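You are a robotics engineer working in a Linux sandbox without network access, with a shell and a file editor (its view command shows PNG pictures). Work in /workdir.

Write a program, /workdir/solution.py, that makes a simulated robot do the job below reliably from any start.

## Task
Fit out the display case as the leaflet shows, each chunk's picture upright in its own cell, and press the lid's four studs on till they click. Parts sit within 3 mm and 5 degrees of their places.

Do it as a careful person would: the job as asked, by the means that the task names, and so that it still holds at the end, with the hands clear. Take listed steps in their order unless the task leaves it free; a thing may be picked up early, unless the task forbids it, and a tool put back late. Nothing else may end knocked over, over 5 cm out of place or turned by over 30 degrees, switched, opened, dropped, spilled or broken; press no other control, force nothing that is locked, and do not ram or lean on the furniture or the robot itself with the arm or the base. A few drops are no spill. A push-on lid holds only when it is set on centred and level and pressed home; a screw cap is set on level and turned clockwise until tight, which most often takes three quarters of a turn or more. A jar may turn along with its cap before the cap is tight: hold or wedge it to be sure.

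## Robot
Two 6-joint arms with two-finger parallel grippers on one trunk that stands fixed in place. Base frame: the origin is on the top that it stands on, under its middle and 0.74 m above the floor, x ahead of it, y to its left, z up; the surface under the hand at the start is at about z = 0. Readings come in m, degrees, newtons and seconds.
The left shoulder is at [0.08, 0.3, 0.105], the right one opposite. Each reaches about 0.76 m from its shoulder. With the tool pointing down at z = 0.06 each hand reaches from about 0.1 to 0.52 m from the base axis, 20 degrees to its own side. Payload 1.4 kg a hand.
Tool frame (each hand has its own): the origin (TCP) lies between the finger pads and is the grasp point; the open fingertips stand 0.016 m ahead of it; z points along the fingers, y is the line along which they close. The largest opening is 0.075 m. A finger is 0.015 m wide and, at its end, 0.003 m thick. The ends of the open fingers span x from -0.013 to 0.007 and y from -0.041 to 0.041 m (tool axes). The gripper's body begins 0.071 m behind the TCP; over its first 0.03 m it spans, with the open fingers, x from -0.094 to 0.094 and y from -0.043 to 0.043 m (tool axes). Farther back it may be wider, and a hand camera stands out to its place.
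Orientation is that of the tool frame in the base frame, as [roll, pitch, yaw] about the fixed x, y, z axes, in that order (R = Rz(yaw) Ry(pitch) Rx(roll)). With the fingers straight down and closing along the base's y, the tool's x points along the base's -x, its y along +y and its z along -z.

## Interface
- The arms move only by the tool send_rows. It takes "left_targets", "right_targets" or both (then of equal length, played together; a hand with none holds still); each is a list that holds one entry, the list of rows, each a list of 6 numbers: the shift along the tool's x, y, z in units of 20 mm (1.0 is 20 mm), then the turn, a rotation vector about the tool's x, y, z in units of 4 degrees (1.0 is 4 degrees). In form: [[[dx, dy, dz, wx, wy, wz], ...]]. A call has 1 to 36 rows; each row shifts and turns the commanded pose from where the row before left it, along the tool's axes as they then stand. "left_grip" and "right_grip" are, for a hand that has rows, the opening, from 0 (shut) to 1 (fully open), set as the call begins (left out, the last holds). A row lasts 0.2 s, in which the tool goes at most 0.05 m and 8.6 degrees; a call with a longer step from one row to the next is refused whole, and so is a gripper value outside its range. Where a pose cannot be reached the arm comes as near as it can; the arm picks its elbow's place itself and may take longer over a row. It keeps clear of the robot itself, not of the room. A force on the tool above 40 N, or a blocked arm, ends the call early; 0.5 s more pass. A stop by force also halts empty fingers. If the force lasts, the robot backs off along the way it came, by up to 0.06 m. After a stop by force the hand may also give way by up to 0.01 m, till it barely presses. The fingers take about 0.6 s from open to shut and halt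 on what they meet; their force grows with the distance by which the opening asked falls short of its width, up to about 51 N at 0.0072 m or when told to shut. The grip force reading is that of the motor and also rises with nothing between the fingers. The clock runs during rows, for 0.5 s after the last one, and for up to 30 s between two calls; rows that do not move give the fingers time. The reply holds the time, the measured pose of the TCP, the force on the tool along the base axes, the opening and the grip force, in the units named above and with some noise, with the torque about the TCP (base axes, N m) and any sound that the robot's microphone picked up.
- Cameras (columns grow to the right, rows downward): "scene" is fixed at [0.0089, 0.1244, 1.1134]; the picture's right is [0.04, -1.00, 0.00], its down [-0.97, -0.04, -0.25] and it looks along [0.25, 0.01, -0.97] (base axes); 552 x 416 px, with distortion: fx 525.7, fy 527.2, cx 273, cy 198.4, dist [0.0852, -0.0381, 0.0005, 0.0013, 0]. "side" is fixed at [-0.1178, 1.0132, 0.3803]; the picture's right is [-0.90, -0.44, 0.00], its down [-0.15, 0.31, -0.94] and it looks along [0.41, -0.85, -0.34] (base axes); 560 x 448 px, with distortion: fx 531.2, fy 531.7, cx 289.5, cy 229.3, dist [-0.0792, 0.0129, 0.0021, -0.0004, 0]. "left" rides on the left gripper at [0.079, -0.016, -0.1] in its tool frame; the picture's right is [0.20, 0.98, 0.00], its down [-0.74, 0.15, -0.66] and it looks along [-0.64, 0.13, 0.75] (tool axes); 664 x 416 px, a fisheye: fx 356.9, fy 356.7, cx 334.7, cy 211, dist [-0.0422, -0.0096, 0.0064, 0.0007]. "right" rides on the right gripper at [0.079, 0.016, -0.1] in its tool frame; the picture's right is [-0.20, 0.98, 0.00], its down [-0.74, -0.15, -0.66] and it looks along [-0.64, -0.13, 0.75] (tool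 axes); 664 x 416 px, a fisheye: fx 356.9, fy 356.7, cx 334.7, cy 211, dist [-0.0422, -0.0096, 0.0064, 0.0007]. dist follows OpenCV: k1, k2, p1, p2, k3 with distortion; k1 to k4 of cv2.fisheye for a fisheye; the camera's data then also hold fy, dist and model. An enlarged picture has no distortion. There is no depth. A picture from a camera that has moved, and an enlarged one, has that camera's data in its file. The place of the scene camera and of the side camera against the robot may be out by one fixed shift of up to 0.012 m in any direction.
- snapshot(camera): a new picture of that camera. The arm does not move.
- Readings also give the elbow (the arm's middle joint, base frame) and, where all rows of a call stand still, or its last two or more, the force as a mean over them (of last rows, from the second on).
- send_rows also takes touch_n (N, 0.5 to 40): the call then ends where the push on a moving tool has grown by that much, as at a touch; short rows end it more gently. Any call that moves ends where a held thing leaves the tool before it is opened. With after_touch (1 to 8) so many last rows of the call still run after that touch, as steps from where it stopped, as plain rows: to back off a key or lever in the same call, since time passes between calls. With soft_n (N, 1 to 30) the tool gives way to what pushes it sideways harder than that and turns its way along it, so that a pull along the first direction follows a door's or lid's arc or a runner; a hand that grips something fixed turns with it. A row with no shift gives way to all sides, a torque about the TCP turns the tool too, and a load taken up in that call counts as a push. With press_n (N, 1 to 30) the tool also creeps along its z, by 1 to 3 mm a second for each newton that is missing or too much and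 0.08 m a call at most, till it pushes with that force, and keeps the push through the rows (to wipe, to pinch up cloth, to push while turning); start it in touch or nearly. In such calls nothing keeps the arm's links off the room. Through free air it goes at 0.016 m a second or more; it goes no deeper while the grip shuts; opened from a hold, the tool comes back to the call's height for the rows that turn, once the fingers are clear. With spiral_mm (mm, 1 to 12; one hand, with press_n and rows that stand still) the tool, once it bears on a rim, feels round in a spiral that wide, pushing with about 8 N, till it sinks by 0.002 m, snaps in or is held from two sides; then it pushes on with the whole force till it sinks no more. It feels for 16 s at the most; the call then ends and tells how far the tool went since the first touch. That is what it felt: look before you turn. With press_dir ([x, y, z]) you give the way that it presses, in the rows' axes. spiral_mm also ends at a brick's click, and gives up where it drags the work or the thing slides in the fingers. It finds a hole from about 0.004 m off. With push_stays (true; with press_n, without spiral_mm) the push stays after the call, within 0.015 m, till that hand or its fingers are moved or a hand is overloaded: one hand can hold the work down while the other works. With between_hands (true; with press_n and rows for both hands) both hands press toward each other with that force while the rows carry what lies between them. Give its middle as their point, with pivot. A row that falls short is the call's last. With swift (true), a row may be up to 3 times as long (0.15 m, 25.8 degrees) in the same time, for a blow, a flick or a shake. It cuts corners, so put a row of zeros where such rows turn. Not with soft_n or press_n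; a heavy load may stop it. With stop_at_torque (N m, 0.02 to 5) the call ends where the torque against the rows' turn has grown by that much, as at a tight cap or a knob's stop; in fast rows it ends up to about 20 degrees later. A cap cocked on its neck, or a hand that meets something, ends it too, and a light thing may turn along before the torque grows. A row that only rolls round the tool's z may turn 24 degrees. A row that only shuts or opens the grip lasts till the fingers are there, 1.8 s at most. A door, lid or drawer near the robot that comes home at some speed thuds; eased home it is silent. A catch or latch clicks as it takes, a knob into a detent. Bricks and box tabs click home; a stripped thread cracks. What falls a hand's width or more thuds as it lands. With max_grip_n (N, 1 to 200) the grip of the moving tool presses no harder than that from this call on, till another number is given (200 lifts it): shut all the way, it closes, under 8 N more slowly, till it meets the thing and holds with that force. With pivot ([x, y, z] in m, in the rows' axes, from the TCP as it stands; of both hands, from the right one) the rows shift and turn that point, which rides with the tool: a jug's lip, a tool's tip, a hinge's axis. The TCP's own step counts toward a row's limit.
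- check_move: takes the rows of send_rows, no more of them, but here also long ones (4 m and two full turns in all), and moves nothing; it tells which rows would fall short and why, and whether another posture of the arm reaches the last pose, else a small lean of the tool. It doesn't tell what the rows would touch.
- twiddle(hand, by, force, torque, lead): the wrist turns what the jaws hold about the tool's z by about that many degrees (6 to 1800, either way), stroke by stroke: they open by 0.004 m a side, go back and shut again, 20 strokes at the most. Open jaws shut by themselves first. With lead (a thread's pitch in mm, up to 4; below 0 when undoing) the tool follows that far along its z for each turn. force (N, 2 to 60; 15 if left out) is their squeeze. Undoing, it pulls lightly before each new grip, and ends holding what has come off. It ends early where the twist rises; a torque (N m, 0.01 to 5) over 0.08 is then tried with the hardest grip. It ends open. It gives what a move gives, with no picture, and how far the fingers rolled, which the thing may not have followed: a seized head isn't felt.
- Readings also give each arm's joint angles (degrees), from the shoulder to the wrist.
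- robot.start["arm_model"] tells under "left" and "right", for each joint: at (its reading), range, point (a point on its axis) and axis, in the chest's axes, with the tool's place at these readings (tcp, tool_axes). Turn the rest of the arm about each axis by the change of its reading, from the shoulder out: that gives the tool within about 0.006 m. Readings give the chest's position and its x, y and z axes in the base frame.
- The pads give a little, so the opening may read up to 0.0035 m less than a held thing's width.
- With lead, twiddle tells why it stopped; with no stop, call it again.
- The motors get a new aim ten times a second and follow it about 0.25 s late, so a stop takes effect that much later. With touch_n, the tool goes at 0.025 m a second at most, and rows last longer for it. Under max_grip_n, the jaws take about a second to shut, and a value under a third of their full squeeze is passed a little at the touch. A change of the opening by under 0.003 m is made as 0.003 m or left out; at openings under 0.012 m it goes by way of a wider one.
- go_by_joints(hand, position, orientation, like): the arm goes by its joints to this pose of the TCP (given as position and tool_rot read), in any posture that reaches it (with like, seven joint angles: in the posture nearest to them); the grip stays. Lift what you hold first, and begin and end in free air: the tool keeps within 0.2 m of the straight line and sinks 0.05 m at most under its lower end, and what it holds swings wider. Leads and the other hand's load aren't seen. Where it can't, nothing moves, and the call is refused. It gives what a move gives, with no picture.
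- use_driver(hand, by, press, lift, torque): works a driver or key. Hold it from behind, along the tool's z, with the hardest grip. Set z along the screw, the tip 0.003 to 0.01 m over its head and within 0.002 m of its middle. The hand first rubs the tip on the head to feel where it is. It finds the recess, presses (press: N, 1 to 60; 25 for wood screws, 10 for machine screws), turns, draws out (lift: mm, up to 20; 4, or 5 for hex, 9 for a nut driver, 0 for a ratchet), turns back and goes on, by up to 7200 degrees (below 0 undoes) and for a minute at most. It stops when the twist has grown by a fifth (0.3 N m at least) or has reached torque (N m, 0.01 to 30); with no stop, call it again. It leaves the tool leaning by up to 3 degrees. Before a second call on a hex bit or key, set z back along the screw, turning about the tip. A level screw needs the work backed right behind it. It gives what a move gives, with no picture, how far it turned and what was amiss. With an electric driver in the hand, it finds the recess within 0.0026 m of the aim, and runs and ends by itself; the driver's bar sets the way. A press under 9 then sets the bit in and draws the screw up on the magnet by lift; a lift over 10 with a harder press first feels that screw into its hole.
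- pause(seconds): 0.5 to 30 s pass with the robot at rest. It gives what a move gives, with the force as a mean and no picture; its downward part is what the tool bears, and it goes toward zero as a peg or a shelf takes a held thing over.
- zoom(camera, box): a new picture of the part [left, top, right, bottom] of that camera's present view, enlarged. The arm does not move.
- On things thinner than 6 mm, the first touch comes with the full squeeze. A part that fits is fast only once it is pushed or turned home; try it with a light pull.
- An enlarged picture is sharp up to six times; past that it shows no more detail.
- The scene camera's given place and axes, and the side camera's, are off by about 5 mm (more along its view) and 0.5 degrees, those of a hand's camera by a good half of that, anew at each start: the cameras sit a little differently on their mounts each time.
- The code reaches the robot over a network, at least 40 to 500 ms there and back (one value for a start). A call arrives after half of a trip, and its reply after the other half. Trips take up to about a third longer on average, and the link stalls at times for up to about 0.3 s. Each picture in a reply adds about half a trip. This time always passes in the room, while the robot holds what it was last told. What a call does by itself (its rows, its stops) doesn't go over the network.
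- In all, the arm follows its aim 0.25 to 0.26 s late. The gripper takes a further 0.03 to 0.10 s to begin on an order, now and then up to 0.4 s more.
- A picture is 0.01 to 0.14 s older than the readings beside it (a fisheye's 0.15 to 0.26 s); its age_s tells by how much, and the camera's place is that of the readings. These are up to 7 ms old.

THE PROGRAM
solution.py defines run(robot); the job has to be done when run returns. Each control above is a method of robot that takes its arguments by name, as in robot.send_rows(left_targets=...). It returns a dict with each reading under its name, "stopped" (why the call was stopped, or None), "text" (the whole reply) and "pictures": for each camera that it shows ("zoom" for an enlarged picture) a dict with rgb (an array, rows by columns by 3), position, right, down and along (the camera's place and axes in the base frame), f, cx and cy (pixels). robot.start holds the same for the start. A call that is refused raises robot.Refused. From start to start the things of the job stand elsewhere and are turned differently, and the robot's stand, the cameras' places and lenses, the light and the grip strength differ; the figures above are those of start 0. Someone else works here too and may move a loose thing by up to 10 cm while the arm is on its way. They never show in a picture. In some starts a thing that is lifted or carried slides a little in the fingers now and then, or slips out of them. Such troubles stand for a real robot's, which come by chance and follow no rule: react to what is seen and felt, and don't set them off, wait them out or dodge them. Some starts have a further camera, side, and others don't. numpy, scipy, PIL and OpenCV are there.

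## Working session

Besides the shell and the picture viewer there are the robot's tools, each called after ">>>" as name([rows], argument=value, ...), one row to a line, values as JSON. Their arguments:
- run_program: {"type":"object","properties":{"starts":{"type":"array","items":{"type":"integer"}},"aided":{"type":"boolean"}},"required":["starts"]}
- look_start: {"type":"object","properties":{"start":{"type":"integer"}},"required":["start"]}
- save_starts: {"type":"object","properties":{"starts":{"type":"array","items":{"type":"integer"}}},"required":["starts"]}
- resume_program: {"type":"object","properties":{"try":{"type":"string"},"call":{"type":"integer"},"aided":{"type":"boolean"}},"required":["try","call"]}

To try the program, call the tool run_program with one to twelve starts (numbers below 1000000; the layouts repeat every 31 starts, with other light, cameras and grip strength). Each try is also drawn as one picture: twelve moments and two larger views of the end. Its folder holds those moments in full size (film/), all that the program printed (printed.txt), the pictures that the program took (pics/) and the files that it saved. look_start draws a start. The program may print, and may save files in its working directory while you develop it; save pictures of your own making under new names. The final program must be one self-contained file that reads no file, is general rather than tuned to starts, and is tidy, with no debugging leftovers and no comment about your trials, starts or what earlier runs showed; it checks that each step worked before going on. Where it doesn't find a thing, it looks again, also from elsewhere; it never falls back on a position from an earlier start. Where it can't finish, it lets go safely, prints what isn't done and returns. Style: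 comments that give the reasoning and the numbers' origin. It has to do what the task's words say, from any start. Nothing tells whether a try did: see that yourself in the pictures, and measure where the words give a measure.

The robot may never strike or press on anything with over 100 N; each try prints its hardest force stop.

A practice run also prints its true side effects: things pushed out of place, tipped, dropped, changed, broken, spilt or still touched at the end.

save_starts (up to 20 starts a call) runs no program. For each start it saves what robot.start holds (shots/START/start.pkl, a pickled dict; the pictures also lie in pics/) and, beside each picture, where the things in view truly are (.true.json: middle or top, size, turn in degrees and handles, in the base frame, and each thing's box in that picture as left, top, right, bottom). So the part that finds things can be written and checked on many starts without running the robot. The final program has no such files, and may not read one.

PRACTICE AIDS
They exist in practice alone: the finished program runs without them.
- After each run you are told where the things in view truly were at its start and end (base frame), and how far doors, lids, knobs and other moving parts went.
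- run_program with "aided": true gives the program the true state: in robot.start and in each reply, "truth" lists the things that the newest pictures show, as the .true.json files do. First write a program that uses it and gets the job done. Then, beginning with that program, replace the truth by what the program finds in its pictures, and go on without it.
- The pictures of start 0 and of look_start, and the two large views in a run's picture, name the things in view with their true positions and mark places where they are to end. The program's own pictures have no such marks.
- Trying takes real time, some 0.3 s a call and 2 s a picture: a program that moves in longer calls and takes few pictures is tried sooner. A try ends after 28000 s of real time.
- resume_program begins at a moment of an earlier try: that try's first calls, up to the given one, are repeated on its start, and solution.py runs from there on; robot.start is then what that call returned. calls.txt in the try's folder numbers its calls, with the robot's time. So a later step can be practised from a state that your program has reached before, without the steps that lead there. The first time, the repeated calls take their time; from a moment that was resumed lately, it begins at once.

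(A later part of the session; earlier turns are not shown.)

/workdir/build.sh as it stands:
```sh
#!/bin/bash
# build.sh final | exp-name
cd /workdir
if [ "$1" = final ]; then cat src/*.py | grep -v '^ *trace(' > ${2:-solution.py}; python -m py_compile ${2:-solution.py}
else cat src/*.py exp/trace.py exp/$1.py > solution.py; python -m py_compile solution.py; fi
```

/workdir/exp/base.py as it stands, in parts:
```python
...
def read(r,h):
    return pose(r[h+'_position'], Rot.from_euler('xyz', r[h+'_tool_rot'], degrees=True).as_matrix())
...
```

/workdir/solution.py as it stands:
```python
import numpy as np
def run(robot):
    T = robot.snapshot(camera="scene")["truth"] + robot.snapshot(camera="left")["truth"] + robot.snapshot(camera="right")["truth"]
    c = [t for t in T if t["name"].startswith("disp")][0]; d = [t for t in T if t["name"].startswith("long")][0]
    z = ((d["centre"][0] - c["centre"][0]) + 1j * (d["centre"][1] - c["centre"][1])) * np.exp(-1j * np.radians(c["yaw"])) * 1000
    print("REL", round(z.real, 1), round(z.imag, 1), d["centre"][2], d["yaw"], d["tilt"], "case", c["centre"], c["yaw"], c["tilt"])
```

>>> resume_program(try="084_start208", call=137, aided=true)

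```text
start 208: the program ran to its end; ended at 382 s after 3 calls; force stops 0; side effects: case long is still touched; picture: runs/089_start208/film.png
truly, at the start (base frame, m): display case middle [0.233, -0.118, 0.024], turned 107.0 degrees; long divider middle [0.32, 0.235, 0.019], turned -90.0 degrees; short divider middle [0.224, 0.235, 0.019], turned -90.0 degrees; short divider middle [0.256, 0.235, 0.019], turned -90.0 degrees; short divider middle [0.288, 0.235, 0.019], turned -90.0 degrees; red painted chunk middle [0.319, -0.649, 0.01], turned -67.0 degrees; yellow painted chunk middle [0.169, -0.488, 0.01], turned 144.0 degrees; blue painted chunk middle [0.187, -0.642, 0.01], turned -128.0 degrees; pink painted chunk middle [0.3, -0.463, 0.01], turned 2.0 degrees; green painted chunk middle [0.52, -0.304, 0.01], turned -99.0 degrees; black painted chunk middle [0.403, -0.263, 0.01], turned -121.0 degrees; orange painted chunk middle [0.323, -0.4, 0.01], turned 0.0 degrees; purple painted chunk middle [0.407, -0.1, 0.01], turned -45.0 degrees; clear lid middle [0.506, -0.544, 0.012], turned 122.0 degrees; press stud middle [0.087, 0.103, 0.008], turned 179.0 degrees; press stud middle [0.577, 0.275, 0.008], turned -14.0 degrees
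truly, at the end (base frame, m): display case middle [0.233, -0.118, 0.024], turned 107.0 degrees; long divider middle [0.232, -0.124, 0.044], turned 107.0 degrees; short divider middle [0.224, 0.235, 0.019], turned -90.0 degrees; short divider middle [0.256, 0.235, 0.019], turned -90.0 degrees; short divider middle [0.288, 0.235, 0.019], turned -90.0 degrees; red painted chunk middle [0.319, -0.649, 0.01], turned -67.0 degrees; yellow painted chunk middle [0.169, -0.488, 0.01], turned 144.0 degrees; blue painted chunk middle [0.187, -0.642, 0.01], turned -128.0 degrees; pink painted chunk middle [0.3, -0.463, 0.01], turned 2.0 degrees; green painted chunk middle [0.52, -0.304, 0.01], turned -99.0 degrees; black painted chunk middle [0.403, -0.263, 0.01], turned -121.0 degrees; orange painted chunk middle [0.323, -0.4, 0.01], turned 0.0 degrees; purple painted chunk middle [0.407, -0.1, 0.01], turned -45.0 degrees; clear lid middle [0.506, -0.544, 0.012], turned 122.0 degrees; press stud middle [0.087, 0.103, 0.008], turned 179.0 degrees; press stud middle [0.577, 0.275, 0.008], turned -14.0 degrees
REL -5.4 2.7 0.044 107.0 5 case [0.233, -0.118, 0.024] 107.0 0
```

>>> resume_program(try="084_start208", call=180, aided=true)

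```text
start 208: the program ran to its end; ended at 512 s after 3 calls; force stops 0; side effects: case long is still touched; picture: runs/090_start208/film.png
truly, at the start (base frame, m): display case middle [0.233, -0.118, 0.024], turned 107.0 degrees; long divider middle [0.32, 0.235, 0.019], turned -90.0 degrees; short divider middle [0.224, 0.235, 0.019], turned -90.0 degrees; short divider middle [0.256, 0.235, 0.019], turned -90.0 degrees; short divider middle [0.288, 0.235, 0.019], turned -90.0 degrees; red painted chunk middle [0.319, -0.649, 0.01], turned -67.0 degrees; yellow painted chunk middle [0.169, -0.488, 0.01], turned 144.0 degrees; blue painted chunk middle [0.187, -0.642, 0.01], turned -128.0 degrees; pink painted chunk middle [0.3, -0.463, 0.01], turned 2.0 degrees; green painted chunk middle [0.52, -0.304, 0.01], turned -99.0 degrees; black painted chunk middle [0.403, -0.263, 0.01], turned -121.0 degrees; orange painted chunk middle [0.323, -0.4, 0.01], turned 0.0 degrees; purple painted chunk middle [0.407, -0.1, 0.01], turned -45.0 degrees; clear lid middle [0.506, -0.544, 0.012], turned 122.0 degrees; press stud middle [0.087, 0.103, 0.008], turned 179.0 degrees; press stud middle [0.577, 0.275, 0.008], turned -14.0 degrees
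truly, at the end (base frame, m): display case middle [0.232, -0.116, 0.024], turned 107.0 degrees; long divider middle [0.232, -0.122, 0.043], turned 107.0 degrees; short divider middle [0.224, 0.235, 0.019], turned -90.0 degrees; short divider middle [0.256, 0.235, 0.019], turned -90.0 degrees; short divider middle [0.288, 0.235, 0.019], turned -90.0 degrees; red painted chunk middle [0.319, -0.649, 0.01], turned -67.0 degrees; yellow painted chunk middle [0.169, -0.488, 0.01], turned 144.0 degrees; blue painted chunk middle [0.187, -0.642, 0.01], turned -128.0 degrees; pink painted chunk middle [0.3, -0.463, 0.01], turned 2.0 degrees; green painted chunk middle [0.52, -0.304, 0.01], turned -99.0 degrees; black painted chunk middle [0.403, -0.263, 0.01], turned -121.0 degrees; orange painted chunk middle [0.323, -0.4, 0.01], turned 0.0 degrees; purple painted chunk middle [0.407, -0.1, 0.01], turned -45.0 degrees; clear lid middle [0.506, -0.544, 0.012], turned 122.0 degrees; press stud middle [0.087, 0.103, 0.008], turned 179.0 degrees; press stud middle [0.577, 0.275, 0.008], turned -14.0 degrees
REL -5.7 1.8 0.043 107.0 6 case [0.232, -0.116, 0.024] 107.0 0
```

>>> resume_program(try="084_start208", call=225, aided=true)

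```text
start 208: the program ran to its end; ended at 645 s after 3 calls; force stops 0; side effects: case long is still touched; picture: runs/091_start208/film.png
truly, at the start (base frame, m): display case middle [0.233, -0.118, 0.024], turned 107.0 degrees; long divider middle [0.32, 0.235, 0.019], turned -90.0 degrees; short divider middle [0.224, 0.235, 0.019], turned -90.0 degrees; short divider middle [0.256, 0.235, 0.019], turned -90.0 degrees; short divider middle [0.288, 0.235, 0.019], turned -90.0 degrees; red painted chunk middle [0.319, -0.649, 0.01], turned -67.0 degrees; yellow painted chunk middle [0.169, -0.488, 0.01], turned 144.0 degrees; blue painted chunk middle [0.187, -0.642, 0.01], turned -128.0 degrees; pink painted chunk middle [0.3, -0.463, 0.01], turned 2.0 degrees; green painted chunk middle [0.52, -0.304, 0.01], turned -99.0 degrees; black painted chunk middle [0.403, -0.263, 0.01], turned -121.0 degrees; orange painted chunk middle [0.323, -0.4, 0.01], turned 0.0 degrees; purple painted chunk middle [0.407, -0.1, 0.01], turned -45.0 degrees; clear lid middle [0.506, -0.544, 0.012], turned 122.0 degrees; press stud middle [0.087, 0.103, 0.008], turned 179.0 degrees; press stud middle [0.577, 0.275, 0.008], turned -14.0 degrees
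truly, at the end (base frame, m): display case middle [0.229, -0.103, 0.024], turned 107.0 degrees; long divider middle [0.228, -0.108, 0.043], turned 107.0 degrees; short divider middle [0.224, 0.235, 0.019], turned -90.0 degrees; short divider middle [0.256, 0.235, 0.019], turned -90.0 degrees; short divider middle [0.288, 0.235, 0.019], turned -90.0 degrees; red painted chunk middle [0.319, -0.649, 0.01], turned -67.0 degrees; yellow painted chunk middle [0.169, -0.488, 0.01], turned 144.0 degrees; blue painted chunk middle [0.187, -0.642, 0.01], turned -128.0 degrees; pink painted chunk middle [0.3, -0.463, 0.01], turned 2.0 degrees; green painted chunk middle [0.52, -0.304, 0.01], turned -99.0 degrees; black painted chunk middle [0.403, -0.263, 0.01], turned -121.0 degrees; orange painted chunk middle [0.323, -0.4, 0.01], turned 0.0 degrees; purple painted chunk middle [0.407, -0.1, 0.01], turned -45.0 degrees; clear lid middle [0.506, -0.544, 0.012], turned 122.0 degrees; press stud middle [0.087, 0.103, 0.008], turned 179.0 degrees; press stud middle [0.577, 0.275, 0.008], turned -14.0 degrees
REL -4.5 2.4 0.043 107.0 6 case [0.229, -0.103, 0.024] 107.0 0
```

>>> resume_program(try="084_start208", call=46, aided=true)

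```text
start 208: the program ran to its end; ended at 118 s after 3 calls; force stops 0; side effects: case long is still touched; picture: runs/092_start208/film.png
truly, at the start (base frame, m): display case middle [0.233, -0.118, 0.024], turned 107.0 degrees; long divider middle [0.32, 0.235, 0.019], turned -90.0 degrees; short divider middle [0.224, 0.235, 0.019], turned -90.0 degrees; short divider middle [0.256, 0.235, 0.019], turned -90.0 degrees; short divider middle [0.288, 0.235, 0.019], turned -90.0 degrees; red painted chunk middle [0.319, -0.649, 0.01], turned -67.0 degrees; yellow painted chunk middle [0.169, -0.488, 0.01], turned 144.0 degrees; blue painted chunk middle [0.187, -0.642, 0.01], turned -128.0 degrees; pink painted chunk middle [0.3, -0.463, 0.01], turned 2.0 degrees; green painted chunk middle [0.52, -0.304, 0.01], turned -99.0 degrees; black painted chunk middle [0.403, -0.263, 0.01], turned -121.0 degrees; orange painted chunk middle [0.323, -0.4, 0.01], turned 0.0 degrees; purple painted chunk middle [0.407, -0.1, 0.01], turned -45.0 degrees; clear lid middle [0.506, -0.544, 0.012], turned 122.0 degrees; press stud middle [0.087, 0.103, 0.008], turned 179.0 degrees; press stud middle [0.577, 0.275, 0.008], turned -14.0 degrees
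truly, at the end (base frame, m): display case middle [0.233, -0.118, 0.024], turned 107.0 degrees; long divider middle [0.233, -0.119, 0.035], turned -73.0 degrees; short divider middle [0.224, 0.235, 0.019], turned -90.0 degrees; short divider middle [0.256, 0.235, 0.019], turned -90.0 degrees; short divider middle [0.288, 0.235, 0.019], turned -90.0 degrees; red painted chunk middle [0.319, -0.649, 0.01], turned -67.0 degrees; yellow painted chunk middle [0.169, -0.488, 0.01], turned 144.0 degrees; blue painted chunk middle [0.187, -0.642, 0.01], turned -128.0 degrees; pink painted chunk middle [0.3, -0.463, 0.01], turned 2.0 degrees; green painted chunk middle [0.52, -0.304, 0.01], turned -99.0 degrees; black painted chunk middle [0.403, -0.263, 0.01], turned -121.0 degrees; orange painted chunk middle [0.323, -0.4, 0.01], turned 0.0 degrees; purple painted chunk middle [0.407, -0.1, 0.01], turned -45.0 degrees; clear lid middle [0.506, -0.544, 0.012], turned 122.0 degrees; press stud middle [0.087, 0.103, 0.008], turned 179.0 degrees; press stud middle [0.577, 0.275, 0.008], turned -14.0 degrees
REL -1.0 0.3 0.035 -73.0 6 case [0.233, -0.118, 0.024] 107.0 0
```

>>> resume_program(try="084_start208", call=63, aided=true)

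```text
start 208: the program ran to its end; ended at 169 s after 3 calls; force stops 0; side effects: case long is still touched; picture: runs/093_start208/film.png
truly, at the start (base frame, m): display case middle [0.233, -0.118, 0.024], turned 107.0 degrees; long divider middle [0.32, 0.235, 0.019], turned -90.0 degrees; short divider middle [0.224, 0.235, 0.019], turned -90.0 degrees; short divider middle [0.256, 0.235, 0.019], turned -90.0 degrees; short divider middle [0.288, 0.235, 0.019], turned -90.0 degrees; red painted chunk middle [0.319, -0.649, 0.01], turned -67.0 degrees; yellow painted chunk middle [0.169, -0.488, 0.01], turned 144.0 degrees; blue painted chunk middle [0.187, -0.642, 0.01], turned -128.0 degrees; pink painted chunk middle [0.3, -0.463, 0.01], turned 2.0 degrees; green painted chunk middle [0.52, -0.304, 0.01], turned -99.0 degrees; black painted chunk middle [0.403, -0.263, 0.01], turned -121.0 degrees; orange painted chunk middle [0.323, -0.4, 0.01], turned 0.0 degrees; purple painted chunk middle [0.407, -0.1, 0.01], turned -45.0 degrees; clear lid middle [0.506, -0.544, 0.012], turned 122.0 degrees; press stud middle [0.087, 0.103, 0.008], turned 179.0 degrees; press stud middle [0.577, 0.275, 0.008], turned -14.0 degrees
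truly, at the end (base frame, m): display case middle [0.233, -0.118, 0.024], turned 107.0 degrees; long divider middle [0.235, -0.125, 0.036], turned -74.0 degrees; short divider middle [0.224, 0.235, 0.019], turned -90.0 degrees; short divider middle [0.256, 0.235, 0.019], turned -90.0 degrees; short divider middle [0.288, 0.235, 0.019], turned -90.0 degrees; red painted chunk middle [0.319, -0.649, 0.01], turned -67.0 degrees; yellow painted chunk middle [0.169, -0.488, 0.01], turned 144.0 degrees; blue painted chunk middle [0.187, -0.642, 0.01], turned -128.0 degrees; pink painted chunk middle [0.3, -0.463, 0.01], turned 2.0 degrees; green painted chunk middle [0.52, -0.304, 0.01], turned -99.0 degrees; black painted chunk middle [0.403, -0.263, 0.01], turned -121.0 degrees; orange painted chunk middle [0.323, -0.4, 0.01], turned 0.0 degrees; purple painted chunk middle [0.407, -0.1, 0.01], turned -45.0 degrees; clear lid middle [0.506, -0.544, 0.012], turned 122.0 degrees; press stud middle [0.087, 0.103, 0.008], turned 179.0 degrees; press stud middle [0.577, 0.275, 0.008], turned -14.0 degrees
REL -7.3 0.1 0.036 -74.0 6 case [0.233, -0.118, 0.024] 107.0 0
```

>>> resume_program(try="084_start208", call=123, aided=true)

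```text
start 208: the program ran to its end; ended at 339 s after 3 calls; force stops 0; side effects: case long is still touched; picture: runs/094_start208/film.png
truly, at the start (base frame, m): display case middle [0.233, -0.118, 0.024], turned 107.0 degrees; long divider middle [0.32, 0.235, 0.019], turned -90.0 degrees; short divider middle [0.224, 0.235, 0.019], turned -90.0 degrees; short divider middle [0.256, 0.235, 0.019], turned -90.0 degrees; short divider middle [0.288, 0.235, 0.019], turned -90.0 degrees; red painted chunk middle [0.319, -0.649, 0.01], turned -67.0 degrees; yellow painted chunk middle [0.169, -0.488, 0.01], turned 144.0 degrees; blue painted chunk middle [0.187, -0.642, 0.01], turned -128.0 degrees; pink painted chunk middle [0.3, -0.463, 0.01], turned 2.0 degrees; green painted chunk middle [0.52, -0.304, 0.01], turned -99.0 degrees; black painted chunk middle [0.403, -0.263, 0.01], turned -121.0 degrees; orange painted chunk middle [0.323, -0.4, 0.01], turned 0.0 degrees; purple painted chunk middle [0.407, -0.1, 0.01], turned -45.0 degrees; clear lid middle [0.506, -0.544, 0.012], turned 122.0 degrees; press stud middle [0.087, 0.103, 0.008], turned 179.0 degrees; press stud middle [0.577, 0.275, 0.008], turned -14.0 degrees
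truly, at the end (base frame, m): display case middle [0.233, -0.118, 0.024], turned 107.0 degrees; long divider middle [0.232, -0.123, 0.048], turned 107.0 degrees; short divider middle [0.224, 0.235, 0.019], turned -90.0 degrees; short divider middle [0.256, 0.235, 0.019], turned -90.0 degrees; short divider middle [0.288, 0.235, 0.019], turned -90.0 degrees; red painted chunk middle [0.319, -0.649, 0.01], turned -67.0 degrees; yellow painted chunk middle [0.169, -0.488, 0.01], turned 144.0 degrees; blue painted chunk middle [0.187, -0.642, 0.01], turned -128.0 degrees; pink painted chunk middle [0.3, -0.463, 0.01], turned 2.0 degrees; green painted chunk middle [0.52, -0.304, 0.01], turned -99.0 degrees; black painted chunk middle [0.403, -0.263, 0.01], turned -121.0 degrees; orange painted chunk middle [0.323, -0.4, 0.01], turned 0.0 degrees; purple painted chunk middle [0.407, -0.1, 0.01], turned -45.0 degrees; clear lid middle [0.506, -0.544, 0.012], turned 122.0 degrees; press stud middle [0.087, 0.103, 0.008], turned 179.0 degrees; press stud middle [0.577, 0.275, 0.008], turned -14.0 degrees
REL -4.5 2.4 0.048 107.0 1 case [0.233, -0.118, 0.024] 107.0 0
```

```bash
cd /workdir && cp solution.py probe.py && ./build.sh final && cmp solution.py final_082.py && echo restored; ls runs/084_start208/pics | grep png | sed -n 20,62p | tr '\n' ' ' | sed 's/.png//g'; cat exp/e18.py
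```

```text
restored
020_zoom 021_zoom 022_zoom 023_zoom 025_zoom 028_right 033_left 035_left 045_left 048_left 050_left 053_left 059_left 063_left 073_left 076_left 082_left 091_left 094_left 096_left 102_left 111_left 113_left 118_left 128_left 134_left 138_right 140_right 149_right 151_right 153_right 158_right 167_right 169_right 174_right 183_right 185_right 190_right 198_right 203_right 214_right 216_right 218_right # dividers only: each is stood on the mat a few times; one is knocked over; one is dropped
import traceback
_rng=np.random.default_rng(int(time.time()*1000)%100000)
_w=Arm.withdraw; _k={'on':False}
def withdraw(self,rise):
    if _k['on'] and not self.load and self.T[2,3]<0.045:
        _k['on']=False; log('KNOCK'); T=self.T; s=_rng.choice([-1,1])
        self.move(shifted(T,0.008*UP),shifted(T,0.008*UP+s*0.018*T[:3,1]),shifted(T,0.02*UP+s*0.018*T[:3,1]),shifted(T,0.02*UP)); rise=0
    return _w(self,rise)
Arm.withdraw=withdraw
def aside(job,part,knock):
    if part.parent is job.rack: part.known=True; job.regroup()
    arm=job.fetch(part); _k['on']=knock; job.set_aside(arm); log('STOOD',part.name,part.known,sorted(tr(part.name[:4]),key=lambda x:length(x[0]-part.T[:3,3]))[:1])
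def run(robot):
    try:
        job=Job(robot); job.calibrate_scene_camera(job.lenses["scene"])
        for arm in job.arms: job.calibrate_camera(arm)
        job.persist(job.survey); job.persist(job.find_front)
        for k,part in enumerate(job.dividers[:3]):
            for j in range(3): job.persist(aside,job,part,j==2 and k<2)
            job.persist(job.install,part)
        log('DONE')
    except Exception: log(traceback.format_exc())
```

```bash
cd /workdir && cmp solution.py final_082.py && echo same && wc solution.py && python3 -c "import ast;ast.parse(open('solution.py').read());print('parses')" && grep -nE "open\(|pickle|truth|imwrite|np\.save|np\.load|start [0-9]+|trial" solution.py | head -20; sed -n 1,110p solution.py
```

```text
same
  2887  19569 151960 solution.py
parses
374:    trials = np.random.default_rng(0).standard_normal((3000, 6))
388:            x = search_edges(J, offset, weight, trials @ np.linalg.cholesky(open_cov).T, width, prior)
408:def search_edges(J, offset, weight, trials, width, prior):
409:    """Coarse to fine, the change of pose among many trials that brings most edge points near a step."""
417:        x = np.vstack([best, best[np.arange(len(trials)) % len(best)] + scale * trials])
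"""Fit out the display case: four dividers, eight picture chunks, the lid and its four studs.

The arms' readings are off by millimetres and degrees, and the slots leave half a millimetre, so every
part is aimed by sight: models of the things are fitted to the pictures, and one Kalman filter joins
these fits with the readings. A step that does not check out raises Setback and is planned anew.

Lengths are in metres and angles in radians, unless a comment says otherwise.
"""

import contextlib
import copy
import functools
import itertools

import cv2
import numpy as np
from scipy.optimize import linprog
from scipy.spatial import ConvexHull

MM = 0.001
DEG = np.pi / 180
UP = np.array([0.0, 0.0, 1.0])


# ---------------------------------------------------------------- poses
# A pose is a 4 x 4 matrix; a small change of one is six numbers, shift then turn.

def turn(vector):
    return cv2.Rodrigues(np.asarray(vector, float))[0]


def turn_vector(R):
    return cv2.Rodrigues(np.ascontiguousarray(R))[0].ravel()


def pose(place=(0, 0, 0), R=None):
    T = np.eye(4)
    T[:3, 3] = place
    if R is not None:
        T[:3, :3] = R
    return T


def standing(x, y, yaw=0.0, z=0.0):
    """Pose of an upright thing."""
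    return pose((x, y, z), turn(UP * yaw))


def yaw_of(T):
    return np.arctan2(T[1, 0], T[0, 0])


def lean_of(T):
    return np.arccos(np.clip(T[2, 2], -1, 1))


def inverse(T):
    return pose(-T[:3, :3].T @ T[:3, 3], T[:3, :3].T)


def carry(T, points):
    return np.asarray(points, float) @ T[:3, :3].T + T[:3, 3]


def shifted(T, by):
    return T + pose(by) - np.eye(4)


def nudge(six):
    return pose(six[:3], turn(six[3:]))


def as_six(T):
    return np.r_[T[:3, 3], turn_vector(T[:3, :3])]


def apart(A, B):
    """Shift and turn, in the outer frame, that take pose A to pose B."""
    return np.r_[B[:3, 3] - A[:3, 3], turn_vector(B[:3, :3] @ A[:3, :3].T)]


def advanced(T, six):
    return pose(T[:3, 3] + six[:3], turn(six[3:]) @ T[:3, :3])


def adjoint(T):
    """Takes a small change in T's own frame to the same change in the outer frame."""
    R = T[:3, :3]
    return np.block([[R, np.cross(T[:3, 3], R.T).T], [np.zeros((3, 3)), R]])


def spread(shift, angle):
    """Covariance of a pose from its standard deviations (one or three of each kind)."""
    return np.diag(np.r_[np.ones(3) * shift, np.ones(3) * angle] ** 2)


def in_own_axes(T, cov):
    """A covariance along the outer frame's axes, restated along those of T."""
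    A = adjoint(pose(R=T[:3, :3]))
    return A.T @ cov @ A


def unit(v):
    return v / (np.linalg.norm(v, axis=-1, keepdims=True) + 1e-12)


def length(v):
    return float(np.linalg.norm(v))
```

```bash
cd /workdir && ls && cat sm.sh && cat chk.py | head -80
```

```text
__pycache__
batch.py
br.pkl
br.py
build.sh
c1.py
c2.py
c3.py
c4.py
c5.py
cal1.py
cal2.py
cal3.py
cal4.py
cal5.py
cal6.py
cal7.py
cal8.py
cal9.py
calib.py
ch.py
ch2.py
ch3.py
ch4.py
ch5.py
chk.py
cmp.py
cn.sh
crop.py
dev.py
ed.py
ev.sh
exp
f0.py
f1.py
f2.py
f3.py
f4.py
fake.py
final_082.py
fits.py
g1.py
g2.py
g3.py
jolt.py
jolt2.py
k1.py
k2.py
k3.py
k4.py
k5.py
k6.py
k7.py
k8.py
k9.py
l1.py
l2.py
l3.py
l4.py
l5.py
l6.py
lf.py
lg.sh
m1.py
m2.py
mont.py
o1.txt
o2.txt
op.py
ortho.py
pa.pkl
pa.py
pics
probe.py
q.py
q10.py
q2.py
q20.py
q21.py
q3.py
q4.py
q5.py
q6.py
q7.py
q8.py
q9.py
refit.py
reg.pkl
reg.py
resume.json
rsv.py
runs
sh3.py
shots
sm.sh
sol_e5_039.py
solution.py
src
src_bak24
src_bak32
src_bak39
src_bak43
src_bak52
src_bak53
src_bak62
src_bak64
src_bak67
src_bak70
src_bak82
st.py
start0
stiff.py
studfit.py
sw.py
sw2.py
t1.py
t157.py
t173.py
t2.py
t3.py
t33.py
t4.py
t5.py
t6.py
t7.py
t8.py
t9.py
t_b.py
t_c.py
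t_k.py
tab.py
tc.py
th.py
v
why.py
#!/bin/bash
# sm.sh run-prefix : setbacks etc.
for d in runs/$1*; do echo "== $(basename $d) $(grep -h ' END ' $d/log.txt | sed 's/.*END//; s/ [a-z][a-z] / /g')"; grep -h "SETBACK\|heard: [^s]\|Error\|passed its limit\|left the tool${2:+\\|$2}" $d/log.txt | sed 's/  */ /g; s/send \(.\) .*gap [0-9.]*/\1/; s/; the commanded.*//; s/(the readings.*//; s/install //; s/stopped in row.*hand)://' | cut -c1-130 | awk '{k=$0; sub(/^ *[0-9]+ [0-9]+ (SETBACK#[0-9]+)?/,"",k); if(k!=p)print; p=k}' | head -${3:-12}; done
import numpy as np,sys
# rows: start; case xy, long xy, 3 short xy, 8 chunks xy, lid xy, 2 studs xy (mm); case yaw
def check(rows):
  for r in rows.strip().split('\n'):
    v=list(map(float,r.split())); z=np.array(v[2::2])+1j*np.array(v[3::2]); e=np.exp(1j*np.radians(v[1])); l=(z-z[0])/e
    want=np.array([0,0]+[68*round(x.real/68) for x in l[2:5]]+[(k%4-1.5)*68+62j*(.5-k//4) for k in range(8)]+[0]+[139.5*np.sign(x.real)+65.5j*np.sign(x.imag) for x in l[14:]])
    fix=[0,1,2,3,4,14,15]; a=want[fix]-want[fix].mean(); b=z[fix]-z[fix].mean(); e=(b*a.conj()).sum(); e/=abs(e); c=z[fix].mean()-e*want[fix].mean()
    d=abs((z-c)/e-want); print(int(v[0]),'dividers %.1f chunks %.1f lid %.1f studs %.1f'%(d[1:5].max(),d[5:13].max(),d[13],d[14:].max()))
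check(sys.stdin.read())
```

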